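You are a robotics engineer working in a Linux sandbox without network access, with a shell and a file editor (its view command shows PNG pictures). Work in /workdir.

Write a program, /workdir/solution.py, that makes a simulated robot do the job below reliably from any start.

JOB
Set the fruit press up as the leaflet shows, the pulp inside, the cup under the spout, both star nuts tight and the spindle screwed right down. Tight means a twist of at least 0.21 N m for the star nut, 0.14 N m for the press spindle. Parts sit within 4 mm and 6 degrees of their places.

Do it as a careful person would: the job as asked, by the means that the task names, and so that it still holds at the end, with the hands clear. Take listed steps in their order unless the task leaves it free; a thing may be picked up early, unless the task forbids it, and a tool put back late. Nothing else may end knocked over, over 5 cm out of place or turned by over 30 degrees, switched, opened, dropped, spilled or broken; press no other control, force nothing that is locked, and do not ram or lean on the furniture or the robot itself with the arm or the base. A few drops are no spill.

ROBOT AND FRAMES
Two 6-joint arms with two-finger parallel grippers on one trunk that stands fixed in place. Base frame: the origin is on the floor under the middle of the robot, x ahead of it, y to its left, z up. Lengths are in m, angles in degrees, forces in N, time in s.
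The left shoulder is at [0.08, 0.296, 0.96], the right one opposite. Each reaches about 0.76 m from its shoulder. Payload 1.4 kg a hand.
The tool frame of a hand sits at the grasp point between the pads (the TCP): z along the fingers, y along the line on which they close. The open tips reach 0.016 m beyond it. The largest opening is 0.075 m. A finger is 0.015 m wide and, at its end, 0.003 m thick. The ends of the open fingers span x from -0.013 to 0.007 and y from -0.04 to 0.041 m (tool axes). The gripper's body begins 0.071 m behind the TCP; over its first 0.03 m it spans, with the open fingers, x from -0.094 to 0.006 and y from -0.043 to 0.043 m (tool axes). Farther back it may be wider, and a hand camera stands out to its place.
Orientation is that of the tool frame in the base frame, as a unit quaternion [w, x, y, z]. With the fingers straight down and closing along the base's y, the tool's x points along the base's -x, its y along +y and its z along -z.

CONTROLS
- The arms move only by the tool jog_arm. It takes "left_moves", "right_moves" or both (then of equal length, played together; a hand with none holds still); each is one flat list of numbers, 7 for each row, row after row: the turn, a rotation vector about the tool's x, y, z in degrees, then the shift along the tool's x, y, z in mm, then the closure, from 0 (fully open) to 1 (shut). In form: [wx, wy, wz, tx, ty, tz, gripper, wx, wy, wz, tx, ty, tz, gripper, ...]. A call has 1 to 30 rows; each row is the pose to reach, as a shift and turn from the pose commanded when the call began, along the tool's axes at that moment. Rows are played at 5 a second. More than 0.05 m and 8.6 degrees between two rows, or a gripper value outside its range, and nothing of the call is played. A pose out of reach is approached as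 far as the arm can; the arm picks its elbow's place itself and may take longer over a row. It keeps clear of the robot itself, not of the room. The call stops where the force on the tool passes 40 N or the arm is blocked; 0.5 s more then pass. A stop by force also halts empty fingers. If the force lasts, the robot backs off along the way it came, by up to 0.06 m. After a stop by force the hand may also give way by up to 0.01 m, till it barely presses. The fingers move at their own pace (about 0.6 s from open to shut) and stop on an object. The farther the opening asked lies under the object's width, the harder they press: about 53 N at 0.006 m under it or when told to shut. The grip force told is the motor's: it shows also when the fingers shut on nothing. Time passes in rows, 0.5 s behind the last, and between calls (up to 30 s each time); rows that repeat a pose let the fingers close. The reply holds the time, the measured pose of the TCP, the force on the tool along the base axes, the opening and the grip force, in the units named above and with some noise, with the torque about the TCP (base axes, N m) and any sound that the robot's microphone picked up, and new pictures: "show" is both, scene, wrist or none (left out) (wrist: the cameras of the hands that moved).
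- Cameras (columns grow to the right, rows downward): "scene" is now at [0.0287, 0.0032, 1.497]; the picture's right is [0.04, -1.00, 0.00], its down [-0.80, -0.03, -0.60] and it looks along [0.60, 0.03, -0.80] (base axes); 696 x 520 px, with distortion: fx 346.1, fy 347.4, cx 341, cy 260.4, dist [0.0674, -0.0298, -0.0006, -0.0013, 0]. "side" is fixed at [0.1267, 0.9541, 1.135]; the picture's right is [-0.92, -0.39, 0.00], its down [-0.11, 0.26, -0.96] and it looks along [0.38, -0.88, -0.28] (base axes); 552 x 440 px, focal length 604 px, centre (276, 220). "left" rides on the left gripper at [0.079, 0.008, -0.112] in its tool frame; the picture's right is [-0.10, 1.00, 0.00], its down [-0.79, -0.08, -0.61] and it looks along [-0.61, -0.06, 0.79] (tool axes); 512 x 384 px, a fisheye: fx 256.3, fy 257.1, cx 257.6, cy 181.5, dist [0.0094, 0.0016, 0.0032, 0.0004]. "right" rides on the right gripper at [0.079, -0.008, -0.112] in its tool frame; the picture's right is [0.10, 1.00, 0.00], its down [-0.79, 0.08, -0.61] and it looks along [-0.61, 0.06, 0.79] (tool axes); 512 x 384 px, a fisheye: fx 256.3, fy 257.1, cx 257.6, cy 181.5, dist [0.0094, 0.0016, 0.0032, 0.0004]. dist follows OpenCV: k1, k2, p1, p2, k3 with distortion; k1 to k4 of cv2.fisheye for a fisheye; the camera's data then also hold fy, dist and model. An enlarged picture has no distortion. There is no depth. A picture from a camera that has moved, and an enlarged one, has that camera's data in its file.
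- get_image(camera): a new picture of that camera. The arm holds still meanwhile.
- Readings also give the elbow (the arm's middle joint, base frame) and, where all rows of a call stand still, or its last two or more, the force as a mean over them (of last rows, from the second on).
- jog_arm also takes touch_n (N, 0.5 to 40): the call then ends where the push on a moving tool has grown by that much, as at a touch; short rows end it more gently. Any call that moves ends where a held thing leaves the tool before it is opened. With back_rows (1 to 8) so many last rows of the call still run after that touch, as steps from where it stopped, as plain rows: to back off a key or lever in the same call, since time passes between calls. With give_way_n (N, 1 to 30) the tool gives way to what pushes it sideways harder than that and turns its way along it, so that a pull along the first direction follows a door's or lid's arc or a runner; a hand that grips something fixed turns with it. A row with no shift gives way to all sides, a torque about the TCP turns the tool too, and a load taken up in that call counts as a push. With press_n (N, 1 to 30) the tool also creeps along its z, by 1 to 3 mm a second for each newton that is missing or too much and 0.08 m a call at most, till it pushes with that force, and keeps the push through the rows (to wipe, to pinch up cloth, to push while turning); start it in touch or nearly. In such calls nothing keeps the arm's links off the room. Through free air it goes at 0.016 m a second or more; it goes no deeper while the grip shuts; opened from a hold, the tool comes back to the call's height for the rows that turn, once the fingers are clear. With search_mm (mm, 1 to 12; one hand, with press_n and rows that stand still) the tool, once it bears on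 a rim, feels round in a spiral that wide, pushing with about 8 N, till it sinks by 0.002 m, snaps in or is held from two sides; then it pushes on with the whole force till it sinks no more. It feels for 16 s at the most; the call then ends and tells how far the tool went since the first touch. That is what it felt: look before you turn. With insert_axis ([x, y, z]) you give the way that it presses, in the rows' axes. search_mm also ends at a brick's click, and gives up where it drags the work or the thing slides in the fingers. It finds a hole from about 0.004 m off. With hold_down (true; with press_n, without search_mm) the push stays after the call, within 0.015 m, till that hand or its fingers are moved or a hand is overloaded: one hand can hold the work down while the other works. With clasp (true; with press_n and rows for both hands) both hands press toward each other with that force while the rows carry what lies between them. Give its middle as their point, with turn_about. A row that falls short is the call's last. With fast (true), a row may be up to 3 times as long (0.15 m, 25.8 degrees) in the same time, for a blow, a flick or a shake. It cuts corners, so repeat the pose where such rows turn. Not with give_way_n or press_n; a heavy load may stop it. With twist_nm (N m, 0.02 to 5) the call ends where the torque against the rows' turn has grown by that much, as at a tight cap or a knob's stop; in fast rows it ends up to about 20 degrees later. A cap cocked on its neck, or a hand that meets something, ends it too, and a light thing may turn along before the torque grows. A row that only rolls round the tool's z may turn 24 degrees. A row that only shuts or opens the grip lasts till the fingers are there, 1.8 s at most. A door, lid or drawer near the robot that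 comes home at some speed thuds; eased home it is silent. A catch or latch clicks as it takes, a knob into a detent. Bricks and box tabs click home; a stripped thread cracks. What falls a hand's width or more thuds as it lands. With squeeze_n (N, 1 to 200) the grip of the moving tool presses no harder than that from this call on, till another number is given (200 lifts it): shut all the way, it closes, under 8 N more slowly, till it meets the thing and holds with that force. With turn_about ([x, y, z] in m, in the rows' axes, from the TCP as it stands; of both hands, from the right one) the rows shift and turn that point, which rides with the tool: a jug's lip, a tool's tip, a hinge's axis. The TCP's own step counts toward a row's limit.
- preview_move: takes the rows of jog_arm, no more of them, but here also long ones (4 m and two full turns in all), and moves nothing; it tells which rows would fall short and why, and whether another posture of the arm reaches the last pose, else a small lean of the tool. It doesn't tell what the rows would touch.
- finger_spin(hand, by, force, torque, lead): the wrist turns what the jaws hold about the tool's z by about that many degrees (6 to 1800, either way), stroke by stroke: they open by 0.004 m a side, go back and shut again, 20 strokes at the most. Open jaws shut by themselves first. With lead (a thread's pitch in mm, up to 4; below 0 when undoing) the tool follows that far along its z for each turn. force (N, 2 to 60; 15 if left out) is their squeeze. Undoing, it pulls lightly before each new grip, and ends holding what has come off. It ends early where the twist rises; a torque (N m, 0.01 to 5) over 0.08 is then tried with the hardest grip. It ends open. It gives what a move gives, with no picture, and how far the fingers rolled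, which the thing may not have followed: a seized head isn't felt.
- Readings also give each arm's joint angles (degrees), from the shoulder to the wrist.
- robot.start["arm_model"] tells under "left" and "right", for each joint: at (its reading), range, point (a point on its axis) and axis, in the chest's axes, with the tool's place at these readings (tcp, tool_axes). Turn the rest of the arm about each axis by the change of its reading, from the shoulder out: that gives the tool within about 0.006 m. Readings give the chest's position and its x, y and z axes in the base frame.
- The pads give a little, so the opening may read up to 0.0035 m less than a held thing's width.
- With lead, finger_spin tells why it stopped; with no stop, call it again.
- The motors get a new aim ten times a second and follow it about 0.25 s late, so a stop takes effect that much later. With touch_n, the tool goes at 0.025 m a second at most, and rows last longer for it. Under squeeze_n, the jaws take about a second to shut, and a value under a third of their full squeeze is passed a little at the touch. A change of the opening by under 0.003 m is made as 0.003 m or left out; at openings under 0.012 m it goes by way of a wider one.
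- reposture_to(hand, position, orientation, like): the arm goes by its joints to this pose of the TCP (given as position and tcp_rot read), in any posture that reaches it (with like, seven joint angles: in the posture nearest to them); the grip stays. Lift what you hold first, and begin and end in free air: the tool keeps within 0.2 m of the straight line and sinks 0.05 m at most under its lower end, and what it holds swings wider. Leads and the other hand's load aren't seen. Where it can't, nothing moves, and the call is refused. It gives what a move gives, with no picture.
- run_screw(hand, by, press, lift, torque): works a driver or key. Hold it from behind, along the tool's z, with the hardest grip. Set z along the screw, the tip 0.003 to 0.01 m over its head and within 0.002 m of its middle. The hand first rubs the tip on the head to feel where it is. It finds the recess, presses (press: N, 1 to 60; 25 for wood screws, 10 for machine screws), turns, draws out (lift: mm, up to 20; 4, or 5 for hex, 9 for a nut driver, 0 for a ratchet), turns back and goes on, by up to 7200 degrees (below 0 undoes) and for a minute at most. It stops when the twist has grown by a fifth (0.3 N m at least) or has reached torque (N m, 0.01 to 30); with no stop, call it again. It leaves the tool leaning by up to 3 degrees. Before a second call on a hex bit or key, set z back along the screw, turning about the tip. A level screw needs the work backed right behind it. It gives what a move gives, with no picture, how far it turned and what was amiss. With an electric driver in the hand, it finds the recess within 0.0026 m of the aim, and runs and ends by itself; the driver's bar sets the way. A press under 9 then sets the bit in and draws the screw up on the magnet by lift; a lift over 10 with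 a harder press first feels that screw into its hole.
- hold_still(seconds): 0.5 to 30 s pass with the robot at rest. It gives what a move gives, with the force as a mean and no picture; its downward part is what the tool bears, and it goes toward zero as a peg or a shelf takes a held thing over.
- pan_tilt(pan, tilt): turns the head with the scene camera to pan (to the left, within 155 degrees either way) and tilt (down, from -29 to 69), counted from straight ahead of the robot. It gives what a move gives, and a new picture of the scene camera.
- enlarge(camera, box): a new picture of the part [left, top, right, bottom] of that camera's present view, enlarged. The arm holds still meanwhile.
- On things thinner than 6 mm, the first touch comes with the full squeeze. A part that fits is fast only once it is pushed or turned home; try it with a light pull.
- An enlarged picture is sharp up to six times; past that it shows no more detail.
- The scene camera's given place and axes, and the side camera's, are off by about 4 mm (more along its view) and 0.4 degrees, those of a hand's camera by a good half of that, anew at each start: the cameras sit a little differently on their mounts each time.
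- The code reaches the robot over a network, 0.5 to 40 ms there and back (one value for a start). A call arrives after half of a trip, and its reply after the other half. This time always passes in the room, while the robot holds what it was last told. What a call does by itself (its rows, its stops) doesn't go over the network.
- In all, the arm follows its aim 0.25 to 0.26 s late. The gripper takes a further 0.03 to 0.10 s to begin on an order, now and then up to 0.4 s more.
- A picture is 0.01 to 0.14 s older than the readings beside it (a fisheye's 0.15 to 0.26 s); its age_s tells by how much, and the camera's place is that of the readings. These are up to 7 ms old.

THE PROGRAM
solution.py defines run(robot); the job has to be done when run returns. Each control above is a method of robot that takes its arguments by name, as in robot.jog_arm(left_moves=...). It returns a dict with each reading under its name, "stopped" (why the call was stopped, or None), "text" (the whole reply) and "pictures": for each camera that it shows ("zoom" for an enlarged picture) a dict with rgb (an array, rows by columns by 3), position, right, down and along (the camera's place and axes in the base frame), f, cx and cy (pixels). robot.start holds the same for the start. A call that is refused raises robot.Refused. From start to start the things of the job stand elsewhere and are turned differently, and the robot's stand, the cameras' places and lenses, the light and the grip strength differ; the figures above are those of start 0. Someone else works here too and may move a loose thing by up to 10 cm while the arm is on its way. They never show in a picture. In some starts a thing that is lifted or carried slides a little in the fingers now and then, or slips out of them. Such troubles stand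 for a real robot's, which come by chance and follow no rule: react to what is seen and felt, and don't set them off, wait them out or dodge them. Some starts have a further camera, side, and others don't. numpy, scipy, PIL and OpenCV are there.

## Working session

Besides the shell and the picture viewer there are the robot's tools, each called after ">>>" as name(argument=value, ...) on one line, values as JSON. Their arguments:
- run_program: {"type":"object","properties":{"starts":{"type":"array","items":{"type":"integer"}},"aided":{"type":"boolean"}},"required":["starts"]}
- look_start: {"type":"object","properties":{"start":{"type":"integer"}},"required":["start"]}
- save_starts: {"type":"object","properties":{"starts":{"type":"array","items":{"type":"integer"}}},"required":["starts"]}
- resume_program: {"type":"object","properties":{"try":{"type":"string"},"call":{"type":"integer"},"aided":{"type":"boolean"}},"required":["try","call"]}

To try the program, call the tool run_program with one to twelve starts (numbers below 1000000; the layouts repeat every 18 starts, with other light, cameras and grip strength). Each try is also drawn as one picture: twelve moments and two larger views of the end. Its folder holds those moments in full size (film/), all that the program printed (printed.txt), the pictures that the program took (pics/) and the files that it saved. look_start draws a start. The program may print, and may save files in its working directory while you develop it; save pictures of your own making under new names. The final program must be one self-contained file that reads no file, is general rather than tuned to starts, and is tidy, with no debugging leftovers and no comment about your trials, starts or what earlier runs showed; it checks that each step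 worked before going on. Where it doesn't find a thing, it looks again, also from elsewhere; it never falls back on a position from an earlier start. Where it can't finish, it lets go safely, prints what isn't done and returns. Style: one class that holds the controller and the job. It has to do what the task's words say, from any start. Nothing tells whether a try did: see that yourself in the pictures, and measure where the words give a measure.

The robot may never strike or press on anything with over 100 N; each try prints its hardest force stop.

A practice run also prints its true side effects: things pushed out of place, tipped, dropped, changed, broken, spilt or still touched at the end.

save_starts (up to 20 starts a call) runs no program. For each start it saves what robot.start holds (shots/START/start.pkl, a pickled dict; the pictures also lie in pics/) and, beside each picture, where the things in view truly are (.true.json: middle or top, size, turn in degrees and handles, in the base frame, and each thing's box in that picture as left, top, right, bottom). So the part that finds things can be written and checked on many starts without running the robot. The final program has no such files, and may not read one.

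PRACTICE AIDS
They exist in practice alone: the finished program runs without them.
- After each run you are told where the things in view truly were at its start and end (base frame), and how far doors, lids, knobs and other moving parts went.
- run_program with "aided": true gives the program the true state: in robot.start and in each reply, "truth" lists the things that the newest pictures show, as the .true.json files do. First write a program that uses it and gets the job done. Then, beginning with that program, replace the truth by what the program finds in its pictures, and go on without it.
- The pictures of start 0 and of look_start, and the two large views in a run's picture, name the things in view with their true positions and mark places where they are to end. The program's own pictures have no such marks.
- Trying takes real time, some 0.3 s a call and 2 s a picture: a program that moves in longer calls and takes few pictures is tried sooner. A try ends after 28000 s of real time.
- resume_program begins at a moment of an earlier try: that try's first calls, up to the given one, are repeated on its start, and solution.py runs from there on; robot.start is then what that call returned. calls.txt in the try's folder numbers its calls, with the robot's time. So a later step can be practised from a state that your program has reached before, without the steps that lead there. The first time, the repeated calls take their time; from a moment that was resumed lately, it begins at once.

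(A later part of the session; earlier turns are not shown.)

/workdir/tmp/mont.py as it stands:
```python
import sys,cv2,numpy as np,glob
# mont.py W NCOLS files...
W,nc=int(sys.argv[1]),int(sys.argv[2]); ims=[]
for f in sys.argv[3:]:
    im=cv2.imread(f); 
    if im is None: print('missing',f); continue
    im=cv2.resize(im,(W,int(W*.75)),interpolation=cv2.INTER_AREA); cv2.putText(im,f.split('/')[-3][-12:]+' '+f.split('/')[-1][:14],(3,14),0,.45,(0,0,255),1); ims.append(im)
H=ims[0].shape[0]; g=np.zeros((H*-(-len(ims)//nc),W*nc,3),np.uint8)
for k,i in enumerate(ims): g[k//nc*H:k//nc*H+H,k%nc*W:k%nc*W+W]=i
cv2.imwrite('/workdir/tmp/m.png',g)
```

View /workdir/tmp/m.png

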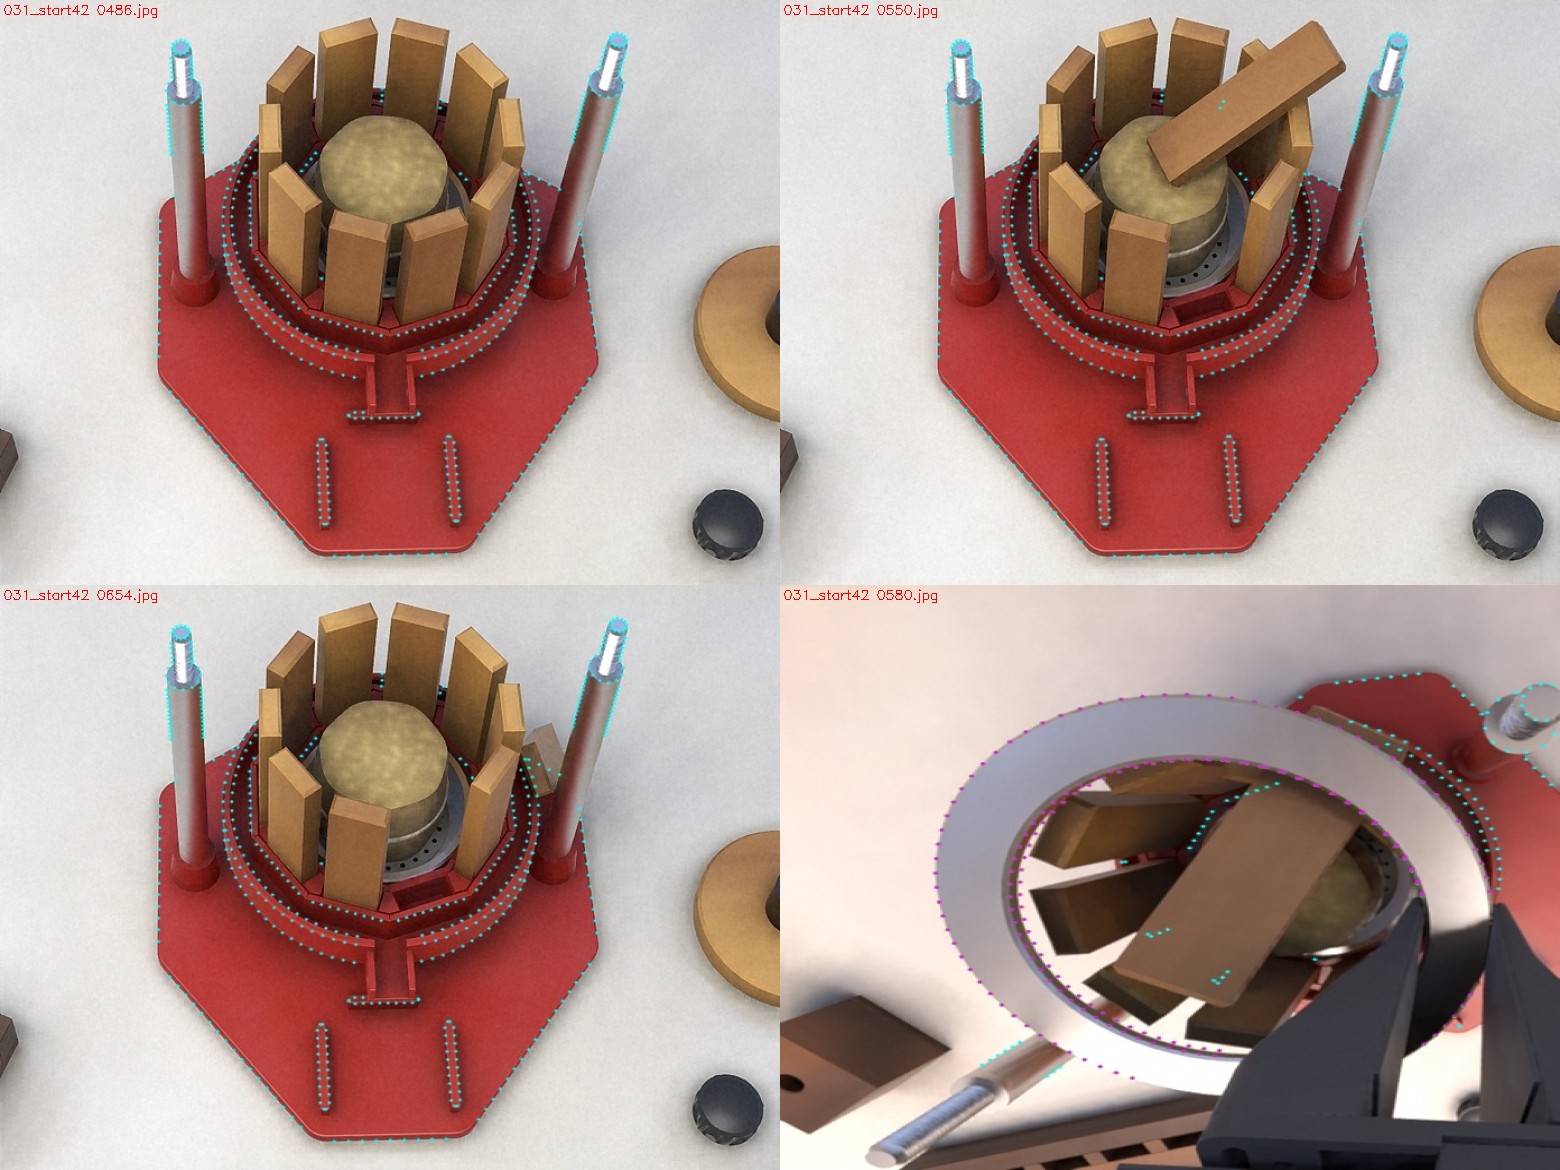

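```bash
cd /workdir; for s in 18 25 28 31 32 33 34 35 37 38 40 42; do echo "== $s: $(grep -E 'CHOOSE hoop' runs/031_start$s/log.txt | sed 's/.*seat//' | cut -c1-40| tr '\n' ';') $(awk '/CHOOSE hoop/{f=1} /SITS hoop/{f=0} f&&/glide/{l=$0} END{print l}' runs/031_start$s/log.txt | cut -c1-110)"; done; echo; awk '/CHOOSE beam/{f=1} f' runs/031_start33/log.txt | cut -c1-170 | head -90
```

```text
== 18:  right tilt 42 w 15.5 drop 0 via (0, 0, ; [616 1095s]   glide 2.2 1.6 -1.5 err 0.6 1.8 0.2 0.4 -0.3 0.2 F 4.4 5.6 2.2 
== 25:  right tilt 30 w 15.5 drop 0 via (0, 0, ; [431 856s]   glide 1.5 0.4 -6.1 err 1.0 0.5 6.3 0.3 -0.4 -0.0 F 2.6 0.4 6.7 
== 28:  right tilt 24 w 15.5 drop 0 via (0, 0, ; [414 843s]   glide 1.3 0.3 -6.4 err 2.1 0.4 7.0 0.2 -0.9 0.1 F 1.8 1.1 5.7 
== 31:  right tilt 0 w 15.5 drop 0 via (0, 0, 3; [443 870s]   glide 1.3 0.7 -5.5 err 2.5 -0.3 4.2 -0.3 -0.8 0.1 F 0.9 1.3 4.9 
== 32:  right tilt 6 w 15.5 drop 0 via (0, 0, 3; [754 1306s]   glide 1.1 0.6 -4.1 err 1.3 -0.4 4.1 -0.0 -0.4 0.1 F 9.3 5.8 2.1 
== 33:  right tilt 48 w 15.5 drop 0 via (0, 0, ; [542 992s]   glide 1.3 0.2 -6.2 err -0.5 -0.3 1.2 0.1 0.0 0.1 F -0.2 0.1 2.1 
== 34:  right tilt 30 w 15.5 drop 0 via (0, 0, ; [563 1048s]   glide 2.9 1.6 -4.8 err -1.2 0.1 0.9 0.1 0.0 0.1 F -0.6 -0.8 2.9 
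== 35:  right tilt 0 w 15.5 drop 0 via (0, 0, 3; [452 915s]   glide 0.3 1.0 -5.3 err 1.4 0.6 4.5 0.3 -0.4 -0.2 F 0.7 0.1 4.8 
== 37:  right tilt 0 w 15.5 drop 0 via (0, 0, 3; [429 840s]   glide 1.7 0.4 -4.6 err 0.5 1.5 3.4 0.3 -0.2 -0.1 F 0.7 1.0 4.7 
== 38:  right tilt 30 w 15.5 drop 0 via (0, 0, ; [460 918s]   glide -0.5 1.0 -5.3 err 1.8 0.4 1.8 0.3 -0.1 -0.0 F 0.7 0.9 2.8 
== 40:  right tilt 36 w 15.5 drop 0 via (0, 0, ; left tilt 48 w 15.5 drop 0 via (0, 0, 3; [502 1028s]   glide 2.2 -1.7 -4.4 err 1.0 -0.0 1.6 -0.1 -0.2 -0.0 F 1.1 0.0 3.4 
== 42:  right tilt 12 w 15.5 drop 0 via (0, 0, ; right tilt 18 w 15.5 drop 0 via (0, 0, ; [667 1247s]   glide 0.8 0.5 -6.1 err -0.0 -0.3 4.2 -0.1 0.1 -0.1 F -1.1 -1.7 3.6 

[582 1054s] CHOOSE beam -> seat right tilt 54 w 24 drop 0 via (0, 0, 44) effort 3.4 at 390.5 -309.0
[586 1067s]   measure beam 0.83/0.83 4.0 -1.9 -0.2 -0.0 0.1 0.9
[586 1067s]   looked TRUTH beam 2.6 -2.3 -0.8 tilt 0 est 0.1 yaw 0.3 off -5.2 -1.3 -0.0
[587 1070s]   glide 4.3 -1.0 -35.8 err 5.6 -2.7 3.2 -0.3 -0.9 -0.4 F -3.2 2.6 5.8 
[589 1073s]   settle True 2 5.7 -2.7 3.3 -0.3 -0.9 -0.4 -> 0.5 -0.7 -0.6 0.4 0.4 0.5
[590 1074s]   glide -0.6 0.8 -7.5 err 1.3 0.7 1.4 0.1 -0.3 -0.0 F 0.3 -3.2 4.0 
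[593 1079s]   settle True 3 1.3 0.7 1.5 0.1 -0.3 -0.0 -> 1.2 0.1 1.3 -0.1 -0.4 0.1
[594 1081s]   close 1 gap 23.4 34.2
[598 1086s]   measure beam 0.68/0.68 -0.1 -0.2 -0.3 0.2 -0.3 -0.3
[598 1086s]   measure beam 0.69/0.69 -0.2 -0.3 -0.3 0.1 -0.3 -0.5
[598 1086s]   held 0.6 0.9 1.1 0.6 1.0 0.5 TRUTH beam 3.5 -3.2 -0.3 tilt 2 est 2.1 yaw 0.8 off -5.2 -1.3 -0.0
[602 1096s]   base right True share 0.63 moved -0.0 -0.2 0.2 0.0 -0.0 -0.0 | base -0.0 -0.1 -0.1 0.0
[602 1096s]   measure beam 0.75/0.74 -0.1 -0.2 0.1 -0.1 0.1 -0.1
[602 1096s]   measure beam 0.75/0.74 -0.2 -0.3 0.2 -0.1 -0.0 -0.3
[602 1096s]   held 0.6 0.8 1.0 0.6 0.9 0.5 TRUTH beam 5.7 -0.6 -0.2 tilt 4 est 3.4 yaw 0.3 off -5.2 -1.3 0.0
[603 1099s]   glide 12.5 2.4 -0.7 err -12.9 -0.2 -12.1 -1.1 2.7 0.8 F 2.3 3.0 3.4 
[605 1100s]   base right True share 0.67 moved -0.2 -0.7 -0.4 -0.0 0.0 -0.0 | base -0.1 -0.3 -0.1 -0.0
[605 1100s]   measure beam 0.13/0.14 0.0 0.0 0.1 -0.0 -0.1 0.0
[605 1100s]   measure beam 0.81/0.81 -2.5 -1.4 0.4 -3.2 5.9 -0.2
[605 1100s]   held 0.7 0.8 1.2 0.7 0.9 0.6 TRUTH beam 4.8 -0.6 -1.2 tilt 10 est 9.6 yaw -0.1 off -5.1 -1.0 0.1
[610 1108s]   settle False 5 -15.1 -1.1 -11.5 -4.2 8.6 0.6 -> -15.3 -6.7 -16.7 -3.0 5.0 -0.7
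[611 1110s]   glide 12.6 4.9 7.1 err -14.5 -2.2 -16.8 -2.0 3.9 0.8 F 10.8 8.7 -0.4 
[612 1112s]   glide 12.3 1.2 -6.7 err -14.2 -1.2 -1.3 -1.3 3.3 0.7 F -1.5 1.3 8.8 
[616 1117s]   base right False share 0.25 moved 0.0 0.0 0.0 0.0 0.0 -0.0 | base 0.0 0.0 0.0 -0.0
[616 1117s]   measure beam 0.13/0.21 0.2 0.1 1.0 -1.3 0.3 0.7
[616 1117s]   measure beam 0.21/0.31 -0.3 -1.8 -21.6 1.9 -3.4 -3.3
[616 1117s]   measure beam 0.42/0.45 -5.5 -8.7 -26.8 2.6 13.8 2.7
[616 1117s]   sight right beam False
[616 1117s] SITS beam False 0.0 0.0 0.0 targetTRUTH beam 32.1 -18.1 18.5 tilt 90 est 0.0 yaw -0.0 off -5.1 -1.0 0.1
PRINT Trying again: the beam is not seen in its place. 
[620 1126s]   base scene True share 0.67 moved 0.2 0.4 -0.1 0.0 -0.0 -0.2 | base -0.0 0.3 -0.1 -0.2
[622 1128s]   base scene True share 0.67 moved 0.1 0.0 -0.0 -0.0 -0.0 -0.1 | base -0.0 0.0 -0.0 -0.1
[623 1128s]   measure beam 0.10/0.21 0.3 -0.1 0.8 -0.1 -0.0 0.0
[623 1128s]   measure beam 0.16/0.21 0.7 0.6 3.3 2.4 -0.8 -1.7
[623 1128s]   measure beam 0.37/0.38 -16.6 13.8 -29.9 0.1 -1.0 -0.1
[623 1128s]   sight scene beam False
[624 1128s]   measure beam 0.00/0.00 0.0 0.0 0.0 0.0 0.0 0.0
[624 1128s]   measure beam 0.00/0.00 0.0 0.0 0.0 0.0 0.0 0.0
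[624 1128s]   measure beam 0.00/0.00 0.0 0.0 0.0 0.0 0.0 0.0
[624 1128s]   sight scene beam False
[633 1138s] inspect beam 696.0 -54.2 False 
[636 1144s]   rest 2 0.0 -0.0 0.0 -0.0 -0.2 0.1 q 7.6 56.1 57.5 35.8 34.5 -56.4
[637 1144s] inspect beam 696.0 -54.2 False 
[637 1144s] inspect beam 696.0 -54.2 False 
[641 1157s]   measure beam 0.08/0.15 -0.3 0.2 -2.1 -0.2 -0.1 0.1
[641 1157s]   measure beam 0.22/0.27 -2.8 -1.3 -14.5 -3.5 0.7 2.1
[641 1157s]   measure beam 0.28/0.31 -4.6 1.8 -23.2 7.4 -0.6 -4.8
[641 1157s]   sight left beam False
[641 1157s] inspect beam 639.1 5.3 False 
[645 1170s]   measure beam 0.00/0.00 0.0 0.0 0.0 0.0 0.0 0.0
[645 1170s]   measure beam 0.00/0.00 0.0 0.0 0.0 0.0 0.0 0.0
[645 1170s]   measure beam 0.07/0.08 -50.3 6.8 0.1 0.0 -0.0 3.2
[645 1170s]   sight right beam False
[645 1170s] inspect beam 394.4 -310.9 False 
[649 1183s]   measure beam 0.05/0.15 0.0 -0.6 0.6 0.4 -0.0 -0.1
[649 1183s]   measure beam 0.19/0.23 -1.7 0.8 -14.0 -0.4 -1.9 0.3
[649 1183s]   measure beam 0.40/0.41 -22.1 6.9 -21.9 -0.4 -11.4 0.6
[649 1183s]   sight left beam False
[649 1183s] inspect beam 639.1 5.3 False 
[653 1196s]   measure beam 0.00/0.05 0.0 0.0 0.0 0.0 0.0 0.0
[653 1196s]   measure beam 0.00/0.05 0.0 0.0 0.0 0.0 0.0 0.0
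[653 1196s]   measure beam 0.07/0.07 -49.1 5.6 0.1 -0.0 -0.0 -3.7
[653 1196s]   sight right beam False
[653 1196s] inspect beam 394.4 -310.9 False 
[656 1203s]   rest 2 -0.0 0.0 0.0 -0.1 0.1 -0.3 q 54.3 22.4 90.7 65.4 4.6 29.8
[657 1203s] inspect beam 220.0 0.0 False 
[661 1216s] inspect beam 220.0 150.0 False 
[665 1228s] inspect beam 220.0 -150.0 False 
[669 1237s] inspect beam 220.0 300.0 False 
[674 1248s] inspect beam 220.0 -300.0 False 
[674 1248s] inspect beam 808.9 5.3 False 
[678 1262s]   rest 2 -0.0 -0.1 0.3 -0.3 -0.1 0.1 q -13.0 54.7 48.1 46.4 -4.9 40.4
[679 1262s] inspect beam 723.9 152.5 False 
[682 1267s] inspect beam 553.9 152.5 False 
[686 1276s] inspect beam 468.9 5.3 False 
[691 1290s] inspect beam 553.9 -141.9 False 
[694 1295s] inspect beam 723.9 -141.9 False 
PRINT Trying again: the beam is not to be found. 
[698 1304s]   base scene True share 0.66 moved 0.0 0.0 -0.0 -0.0 -0.0 -0.0 | base -0.0 0.0 -0.0 -0.0
[700 1305s]   base scene True share 0.66 moved 0.0 -0.0 -0.0 -0.0 -0.0 -0.0 | base -0.0 0.0 -0.0 -0.0
[701 1305s]   measure beam 0.09/0.20 0.2 -0.2 0.7 -0.0 0.0 0.0
[701 1305s]   measure beam 0.15/0.21 0.5 0.5 3.3 2.5 -0.7 -1.6
[701 1305s]   measure beam 0.16/0.20 3.5 2.9 1.4 -7.4 -4.5 -9.4
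[701 1305s]   sight scene beam False
[702 1305s]   measure beam 0.00/0.00 0.0 0.0 0.0 0.0 0.0 0.0
[702 1305s]   measure beam 0.00/0.00 0.0 0.0 0.0 0.0 0.0 0.0
[702 1305s]   measure beam 0.00/0.00 0.0 0.0 0.0 0.0 0.0 0.0
[702 1305s]   sight scene beam False
[711 1316s]   rest 2 0.0 -0.1 0.2 -0.2 0.0 0.0 q 11.1 56.3 47.0 49.1 29.7 -68.9
[712 1316s] inspect beam 695.6 -54.8 False 
```

```bash
cd /workdir; python3 tmp/mont.py 520 3 runs/031_start33/fit/{0586,0598,0602,0605,0616,0620}.jpg; sed -n '1,3p' runs/031_start33/calls.txt | cut -c1-200; grep -n "" runs/031_start33/calls.txt | sed -n '655,690p' | cut -c1-160; grep CHECKPOINT runs/031_start33/log.txt | tail -2; grep SURVEY runs/031_start33/log.txt
```

```text
1 3.8 s jog_arm
2 10.3 s jog_arm
3 11.2 s jog_arm
655:655 1202.1 s hold_still
656:656 1203.1 s hold_still
657:657 1203.1 s enlarge
658:658 1208.5 s jog_arm
659:659 1214.6 s jog_arm
660:660 1215.6 s hold_still
661:661 1215.6 s enlarge
662:662 1221.0 s jog_arm
663:663 1226.5 s jog_arm
664:664 1227.6 s hold_still
665:665 1227.6 s enlarge
666:666 1232.3 s jog_arm
667:667 1236.1 s jog_arm
668:668 1237.1 s hold_still
669:669 1237.1 s enlarge
670:670 1240.0 s jog_arm
671:671 1246.6 s jog_arm
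672:672 1247.3 s jog_arm
673:673 1248.3 s hold_still
674:674 1248.3 s enlarge
675:675 1254.0 s jog_arm
676:676 1259.9 s jog_arm
677:677 1260.9 s hold_still
678:678 1262.0 s hold_still
679:679 1262.0 s enlarge
680:680 1266.3 s jog_arm
681:681 1267.3 s hold_still
682:682 1267.3 s enlarge
683:683 1274.4 s jog_arm
684:684 1275.2 s jog_arm
685:685 1276.2 s hold_still
686:686 1276.2 s enlarge
687:687 1281.2 s jog_arm
688:688 1287.8 s jog_arm
689:689 1288.7 s jog_arm
690:690 1289.7 s hold_still
[546 996s] CHECKPOINT 13 cpu 90
[582 1054s] CHECKPOINT 14 cpu 93
[11 12s] SURVEY base(639,7) rack(465,240) beam(388,-308) plate(520,-246) hoop(649,-188) strainer(502,-401) parcel(485,468) block(605,228) cup(700,-346) spindle(628,293) nut0(511,-155) nut1(379,188) yaw 174
```

View /workdir/tmp/m.png

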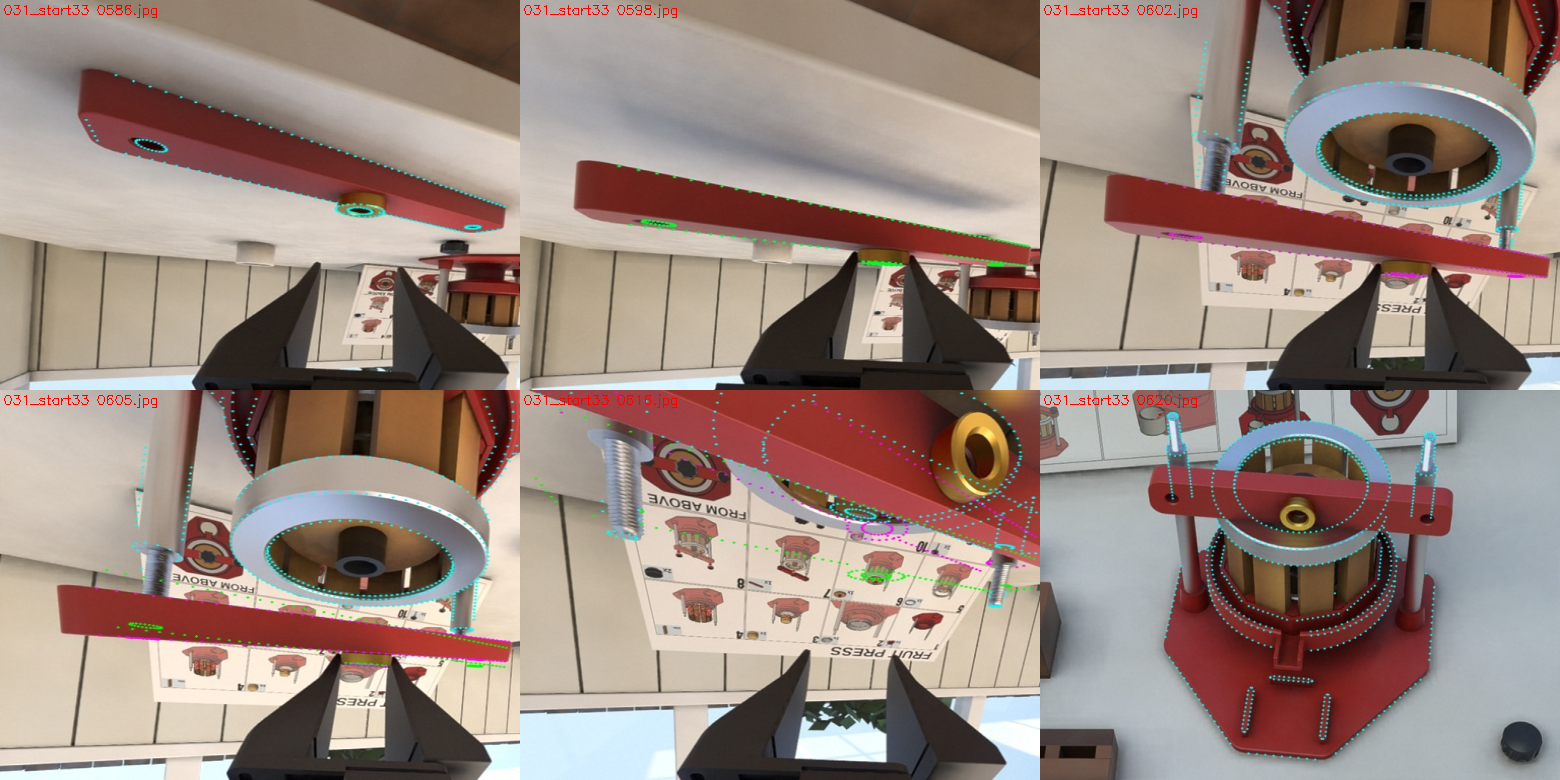

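```bash
cd /workdir; awk '/CHOOSE nut0/{f=1} f' runs/031_start28/log.txt | grep -vE "held|rest |measure beam" | cut -c1-150 | head -150; grep SURVEY runs/031_start28/log.txt
```

```text
[481 964s] CHOOSE nut0 -> seat right tilt 24 w 29 drop 0 via (0, 0, 25) effort 0.7 at 248.6 -138.9
[485 975s]   measure nut0 0.83/0.83 2.2 -1.4 -1.1 -0.1 -0.0 0.0
[485 975s]   looked 
[486 977s]   glide 2.1 -1.2 -29.5 err -0.7 -0.4 -0.7 -0.1 0.1 0.2 F -0.5 2.3 4.0 
[487 979s]   glide 0.7 0.4 -14.9 err -1.1 -0.8 -0.2 -0.1 0.1 -0.3 F 0.3 0.2 3.4 
[488 980s]   close 1 gap 28.9 36.5
[492 987s]   measure nut0 0.96/0.86 0.1 1.0 0.1 0.1 -0.0 -0.0
[496 994s]   base right True share 0.56 moved -0.2 -0.3 -0.4 -0.0 0.0 -0.0 | base -0.1 -0.1 0.0 -0.0
[496 994s]   measure nut0 0.91/0.83 0.3 0.1 -0.1 0.0 -0.1 -0.0
[497 996s]   glide -0.8 0.7 -17.5 err 0.5 -0.5 1.3 0.2 0.0 -0.1 F 9.2 2.3 1.9 
[499 997s]   base right True share 0.55 moved -0.3 0.1 -0.3 -0.0 0.0 0.0 | base -0.1 0.0 0.0 -0.0
[499 997s]   measure nut0 0.91/0.83 0.2 0.3 0.0 0.0 -0.1 0.0
[503 1004s]   settle True 4 0.8 -0.3 1.5 0.1 -0.1 -0.1 -> -0.4 -0.1 1.5 0.3 0.2 -0.6
[504 1006s]   glide 0.4 0.2 -10.5 err -0.9 -0.3 0.4 -0.2 0.0 -0.2 F 5.8 0.7 6.4 
[508 1010s]   base right True share 0.56 moved -0.5 0.1 -0.2 0.0 0.0 -0.0 | base -0.1 0.1 -0.0 -0.0
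[508 1010s]   measure nut0 0.86/0.86 -0.5 0.0 0.3 -0.2 -0.1 0.0
[508 1010s]   sight right nut0 True
[508 1010s] SITS nut0 True -0.5 0.0 0.3 target
[508 1010s] sweep nut0 right 30 [285. 210. 135.]
[511 1015s]   base right True share 0.66 moved -0.0 -0.1 -0.2 -0.0 0.0 -0.0 | base -0.0 -0.0 0.0 -0.0
[511 1015s]   measure nut0 0.83/0.83 -0.0 -0.0 0.1 0.0 -0.1 0.0
[511 1015s]   screw seen 191.1221655889953 counted 191.0
[514 1023s]   close 1 gap 28.6 15.0
[518 1038s]   close 1 gap 28.6 14.8
[522 1052s]   settle True 1 -0.8 -0.4 -1.9 0.1 0.1 0.1 -> -0.2 0.1 -0.3 1.5 0.0 0.1
[523 1054s]   close 1 gap 28.6 14.6
[528 1068s]   base right True share 0.66 moved -0.7 -0.3 -0.2 -0.0 0.0 -0.0 | base -0.3 -0.1 -0.0 -0.0
[528 1068s]   measure nut0 0.72/0.72 -0.0 0.0 0.1 -0.1 0.0 -0.0
[528 1068s]   screw seen 189.4792077068541 counted 189.4
[529 1070s]   close 1 gap 28.6 15.6
[533 1085s]   close 1 gap 28.6 15.7
[537 1099s]   close 1 gap 28.6 15.1
[541 1114s]   close 1 gap 28.6 15.4
[546 1128s]   base right True share 0.66 moved -0.4 -0.2 -0.1 -0.0 0.0 0.0 | base -0.1 -0.1 0.0 0.0
[546 1128s]   measure nut0 0.75/0.75 0.2 0.0 0.2 -0.1 0.1 0.0
[546 1128s]   screw seen 187.55672482726604 counted 187.4
[548 1131s]   settle True 2 0.6 -0.6 -2.8 -0.1 0.5 -0.0 -> -0.4 0.4 0.7 -1.5 0.1 0.3
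[549 1134s]   close 1 gap 28.6 15.1
[553 1148s]   settle True 1 -1.9 -0.1 -2.3 -0.4 0.3 -0.1 -> -0.3 -1.1 -0.5 1.7 0.1 -0.0
[554 1150s]   close 1 gap 28.6 13.8
[558 1164s]   settle True 1 -0.5 0.7 -2.1 -0.2 0.2 0.1 -> 0.1 0.2 -0.9 1.4 0.4 -0.2
[559 1166s]   close 1 gap 28.6 14.1
[563 1181s]   close 1 gap 28.6 15.0
[564 1181s]   !! stopped in row 5 (right hand): the torque grew by the amount asked; the commanded pose is now the measured one []
[565 1183s]   fix_aim set()
[568 1189s]   twist 0.11 yaw 3.3 off 0.2 0.4 10.2 gap 44.7
[569 1191s]   close 1 gap 28.3 52.2
[570 1192s]   twist 0.19 yaw 0.2 off 0.3 0.9 9.3 gap 28.3
[571 1193s]   twist 0.19 yaw -2.1 off 0.3 0.8 9.4 gap 28.3
[572 1194s]   twist 0.16 yaw -4.5 off 0.3 0.8 9.4 gap 28.3
[573 1196s]   twist 0.19 yaw -6.9 off 0.3 0.7 9.2 gap 28.3
[574 1197s]   twist 0.16 yaw -9.4 off 0.4 0.7 9.2 gap 28.3
[575 1198s]   twist 0.17 yaw -11.8 off 0.4 0.6 9.2 gap 28.3
[580 1204s]   base right True share 0.67 moved -0.3 -0.0 -0.0 -0.0 0.0 0.0 | base -0.1 0.0 0.0 0.0
[580 1204s]   measure nut0 0.66/0.66 0.1 0.0 -0.0 -0.2 0.1 0.0
[580 1204s]   screw seen 185.86439483456485 counted 185.9
[581 1207s]   close 1 gap 29.1 15.3
[582 1207s]   !! stopped in row 4 (right hand): the torque grew by the amount asked; the commanded pose is now the measured one []
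[583 1209s]   fix_aim set()
[586 1215s]   twist 0.11 yaw 3.0 off 1.0 -0.4 11.6 gap 45.0
[587 1216s]   close 1 gap 28.6 51.9
[588 1217s]   twist 0.17 yaw 0.5 off 0.2 -0.2 11.4 gap 28.6
[589 1218s]   twist 0.17 yaw -1.6 off 0.2 -0.3 11.7 gap 28.6
[590 1219s]   twist 0.16 yaw -4.5 off 0.3 -0.5 11.6 gap 28.6
[591 1220s]   twist 0.21 yaw -7.0 off -0.1 -0.3 11.7 gap 28.6
[592 1222s]   twist 0.14 yaw -9.3 off -0.2 -0.2 11.6 gap 28.6
[593 1223s]   twist 0.17 yaw -11.9 off -0.2 -0.3 11.7 gap 28.6
[597 1230s]   close 1 gap 29.1 14.4
[601 1251s]   close 1 gap 28.9 15.7
[605 1270s]   close 1 gap 28.9 15.7
[610 1288s]   base right True share 0.66 moved -0.1 -0.1 -0.1 -0.0 0.0 0.0 | base -0.0 -0.0 0.0 0.0
[610 1288s]   measure nut0 0.70/0.68 0.1 0.0 -0.1 -0.1 0.1 0.0
[610 1288s]   screw seen 184.2024523679352 counted 184.3
[611 1291s]   close 1 gap 28.6 15.2
[612 1291s]   !! stopped in row 5 (right hand): the torque grew by the amount asked; the commanded pose is now the measured one []
[613 1293s]   fix_aim set()
[616 1298s]   twist 0.16 yaw 2.9 off -0.2 0.3 12.4 gap 44.5
[617 1300s]   close 1 gap 28.1 52.2
[618 1301s]   twist 0.17 yaw 0.6 off 0.2 0.1 12.5 gap 28.1
[619 1302s]   twist 0.20 yaw -2.3 off 0.2 0.1 12.4 gap 28.1
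[620 1303s]   twist 0.15 yaw -4.9 off 0.2 0.2 12.2 gap 28.1
[621 1304s]   twist 0.16 yaw -7.8 off 0.2 0.2 12.2 gap 28.1
[622 1306s]   twist 0.13 yaw -10.9 off 0.2 0.2 12.4 gap 28.1
[626 1313s]   close 1 gap 29.1 15.8
[630 1333s]   close 1 gap 29.1 15.9
[631 1333s]   !! stopped in row 5 (right hand): the torque grew by the amount asked; the commanded pose is now the measured one []
[632 1335s]   fix_aim set()
[635 1341s]   twist 0.11 yaw 2.9 off -0.2 0.4 11.8 gap 44.7
[636 1342s]   close 1 gap 28.6 51.6
[637 1344s]   twist 0.33 yaw 0.4 off 0.3 0.7 11.7 gap 28.6
[638 1345s]   twist 0.36 yaw -0.6 off 0.3 0.7 11.7 gap 28.6
[639 1346s]   twist 0.36 yaw -1.5 off 0.3 0.7 11.8 gap 28.6
[640 1347s]   twist 0.39 yaw -1.8 off 0.4 0.8 11.7 gap 28.6
[641 1348s]   twist 0.41 yaw -3.5 off 0.2 0.8 11.6 gap 28.6
[642 1349s]   twist 0.45 yaw -3.7 off 0.3 0.7 11.7 gap 28.6
[643 1350s]   twist 0.44 yaw -5.3 off 0.4 0.5 11.5 gap 28.6
[644 1352s]   twist 0.51 yaw -5.7 off 0.4 0.5 11.4 gap 28.6
[648 1360s]   glide 0.5 -1.6 21.5 err 0.5 0.7 0.3 0.2 -0.3 0.3 F -2.0 0.8 -4.6 
[651 1362s]   base right True share 0.68 moved -0.2 -0.0 -0.2 -0.0 0.0 -0.0 | base -0.1 -0.0 0.0 -0.0
[651 1362s]   measure nut0 0.78/0.75 -0.1 0.1 -0.5 0.0 -0.1 -0.0
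[651 1362s]   screw seen 183.47998716502144 counted 184.0
[651 1362s] CHECKPOINT 16 cpu 118
[651 1362s] CHOOSE nut1 -> seat left tilt 36 w 29 drop 0 via (0, 0, 25) effort 0.8 at 281.3 63.4
[657 1379s]   measure nut1 0.82/0.77 2.4 0.9 -0.4 -0.0 0.0 0.0
[657 1379s]   looked 
[658 1381s]   glide 3.9 3.8 -27.2 err -0.9 -0.3 -0.6 0.3 -0.0 -0.3 F 0.0 -1.2 3.6 
[659 1383s]   glide 0.9 0.3 -15.1 err -0.3 0.5 0.2 -0.1 0.2 0.2 F 0.1 -0.3 3.9 
[660 1384s]   close 1 gap 28.9 36.0
[666 1392s]   measure nut1 0.82/0.76 -0.2 -0.1 0.1 -0.4 -0.1 -0.0
[666 1392s]   measure nut1 0.82/0.76 -0.2 -0.1 0.1 -0.4 -0.1 -0.0
[669 1399s]   base left True share 0.68 moved 1.0 0.4 0.0 0.0 -0.0 -0.0 | base 0.4 0.2 0.1 -0.1
[669 1399s]   measure nut1 0.74/0.70 0.2 -0.1 0.0 0.0 0.0 0.0
[669 1399s]   measure nut1 0.76/0.71 0.5 -0.2 -0.1 0.1 -0.0 0.0
[670 1402s]   glide -1.3 -0.2 -17.3 err 1.6 0.5 0.4 -0.1 -0.1 -0.1 F 9.5 -4.7 1.3 
[672 1403s]   base left True share 0.65 moved 0.2 0.3 -0.1 0.0 -0.0 -0.0 | base 0.1 0.1 -0.0 -0.0
[672 1403s]   measure nut1 0.70/0.66 0.1 -0.0 -0.0 0.0 -0.0 0.0
[672 1403s]   measure nut1 0.76/0.71 0.0 0.0 0.1 -0.2 -0.4 0.0
[673 1406s]   settle True 1 1.5 0.4 0.6 -0.0 -0.2 0.0 -> 0.0 -0.3 0.3 -0.5 0.5 0.8
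[674 1407s]   glide -0.1 0.2 -9.4 err -1.1 0.1 0.0 0.3 0.1 0.2 F 3.6 -1.2 7.5 
[678 1412s]   base left True share 0.60 moved -0.6 -0.3 -0.2 -0.0 0.0 -0.0 | base -0.2 -0.1 -0.0 -0.0
[678 1412s]   measure nut1 0.84/0.84 -0.7 -0.3 0.1 -0.1 -0.3 -0.0
[678 1412s]   sight left nut1 True
[678 1412s] SITS nut1 True -0.7 -0.3 0.1 target
[678 1412s] sweep nut1 left 36 [225.  157.5  90. ]
[681 1416s]   base left True share 0.61 moved 0.1 0.3 -0.1 0.0 0.0 -0.0 | base 0.1 0.1 -0.0 -0.0
[681 1416s]   measure nut1 0.88/0.88 -0.1 -0.1 0.1 -0.0 -0.2 -0.0
[681 1416s]   screw seen 191.09864257549813 counted 191.0
[684 1424s]   close 1 gap 28.9 14.8
[688 1440s]   settle True 1 0.3 -1.7 2.6 -0.3 -0.1 -0.1 -> -1.1 -0.3 -0.8 0.1 0.4 0.2
[689 1442s]   close 1 gap 29.1 15.4
[693 1458s]   settle True 1 1.1 -0.7 2.4 -0.3 -0.3 -0.2 -> 1.1 0.7 1.5 -1.2 1.0 -0.6
[694 1460s]   close 1 gap 28.9 14.8
[700 1476s]   base left True share 0.58 moved -0.5 -0.3 -0.3 0.0 0.0 0.1 | base -0.2 -0.1 -0.0 0.1
[700 1476s]   measure nut1 0.85/0.85 -0.1 0.1 -0.3 0.1 -0.2 -0.0
[700 1476s]   screw seen 189.33239742117814 counted 189.6
[702 1479s]   settle True 2 1.8 -0.9 2.5 -0.0 -0.4 -0.3 -> -0.2 -1.1 3.1 -0.6 0.1 0.5
[703 1482s]   close 1 gap 29.1 15.5
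[708 1498s]   settle False 2 1.1 -0.4 3.1 -0.5 -0.6 0.1 -> 4.6 -3.4 12.9 -1.6 -1.9 0.1
[709 1502s]   close 1 gap 0.0 37.7
PRINT Trying again: the nut1 is not between the fingers. 
[714 1510s]   base scene True share 0.71 moved -0.4 -0.3 -0.0 0.0 -0.0 -0.1 | base -0.6 -0.3 -0.0 -0.1
[716 1512s]   base scene True share 0.73 moved 0.0 -0.0 -0.0 0.0 -0.0 -0.0 | base -0.1 -0.1 -0.0 -0.0
[717 1512s]   measure nut1 0.67/0.67 -0.3 -0.1 -0.4 0.2 -0.4 -0.0
[717 1512s]   sight scene nut1 True
[718 1512s]   measure nut1 0.00/0.00 0.0 0.0 0.0 0.0 -0.0 -0.0
[718 1512s]   measure nut1 0.12/0.12 12.8 20.3 0.5 -0.0 0.0 0.0
[718 1512s]   measure nut1 0.55/0.51 -1.2 45.7 0.1 -0.0 0.0 0.0
[718 1512s]   sight scene nut1 False
[728 1522s]   measure nut1 0.64/0.64 -0.1 0.0 -0.1 0.0 -0.1 -0.0
[728 1522s]   sight left nut1 True
[10 14s] SURVEY base(477,-54) rack(298,192) beam(240,-300) plate(325,-240) hoop(489,-277) strainer(321,-387) parcel(520,147) block(441,232) cup(495,-400) spindle(368,228) nut0(240,-142) nut1(275,60) yaw 172
```

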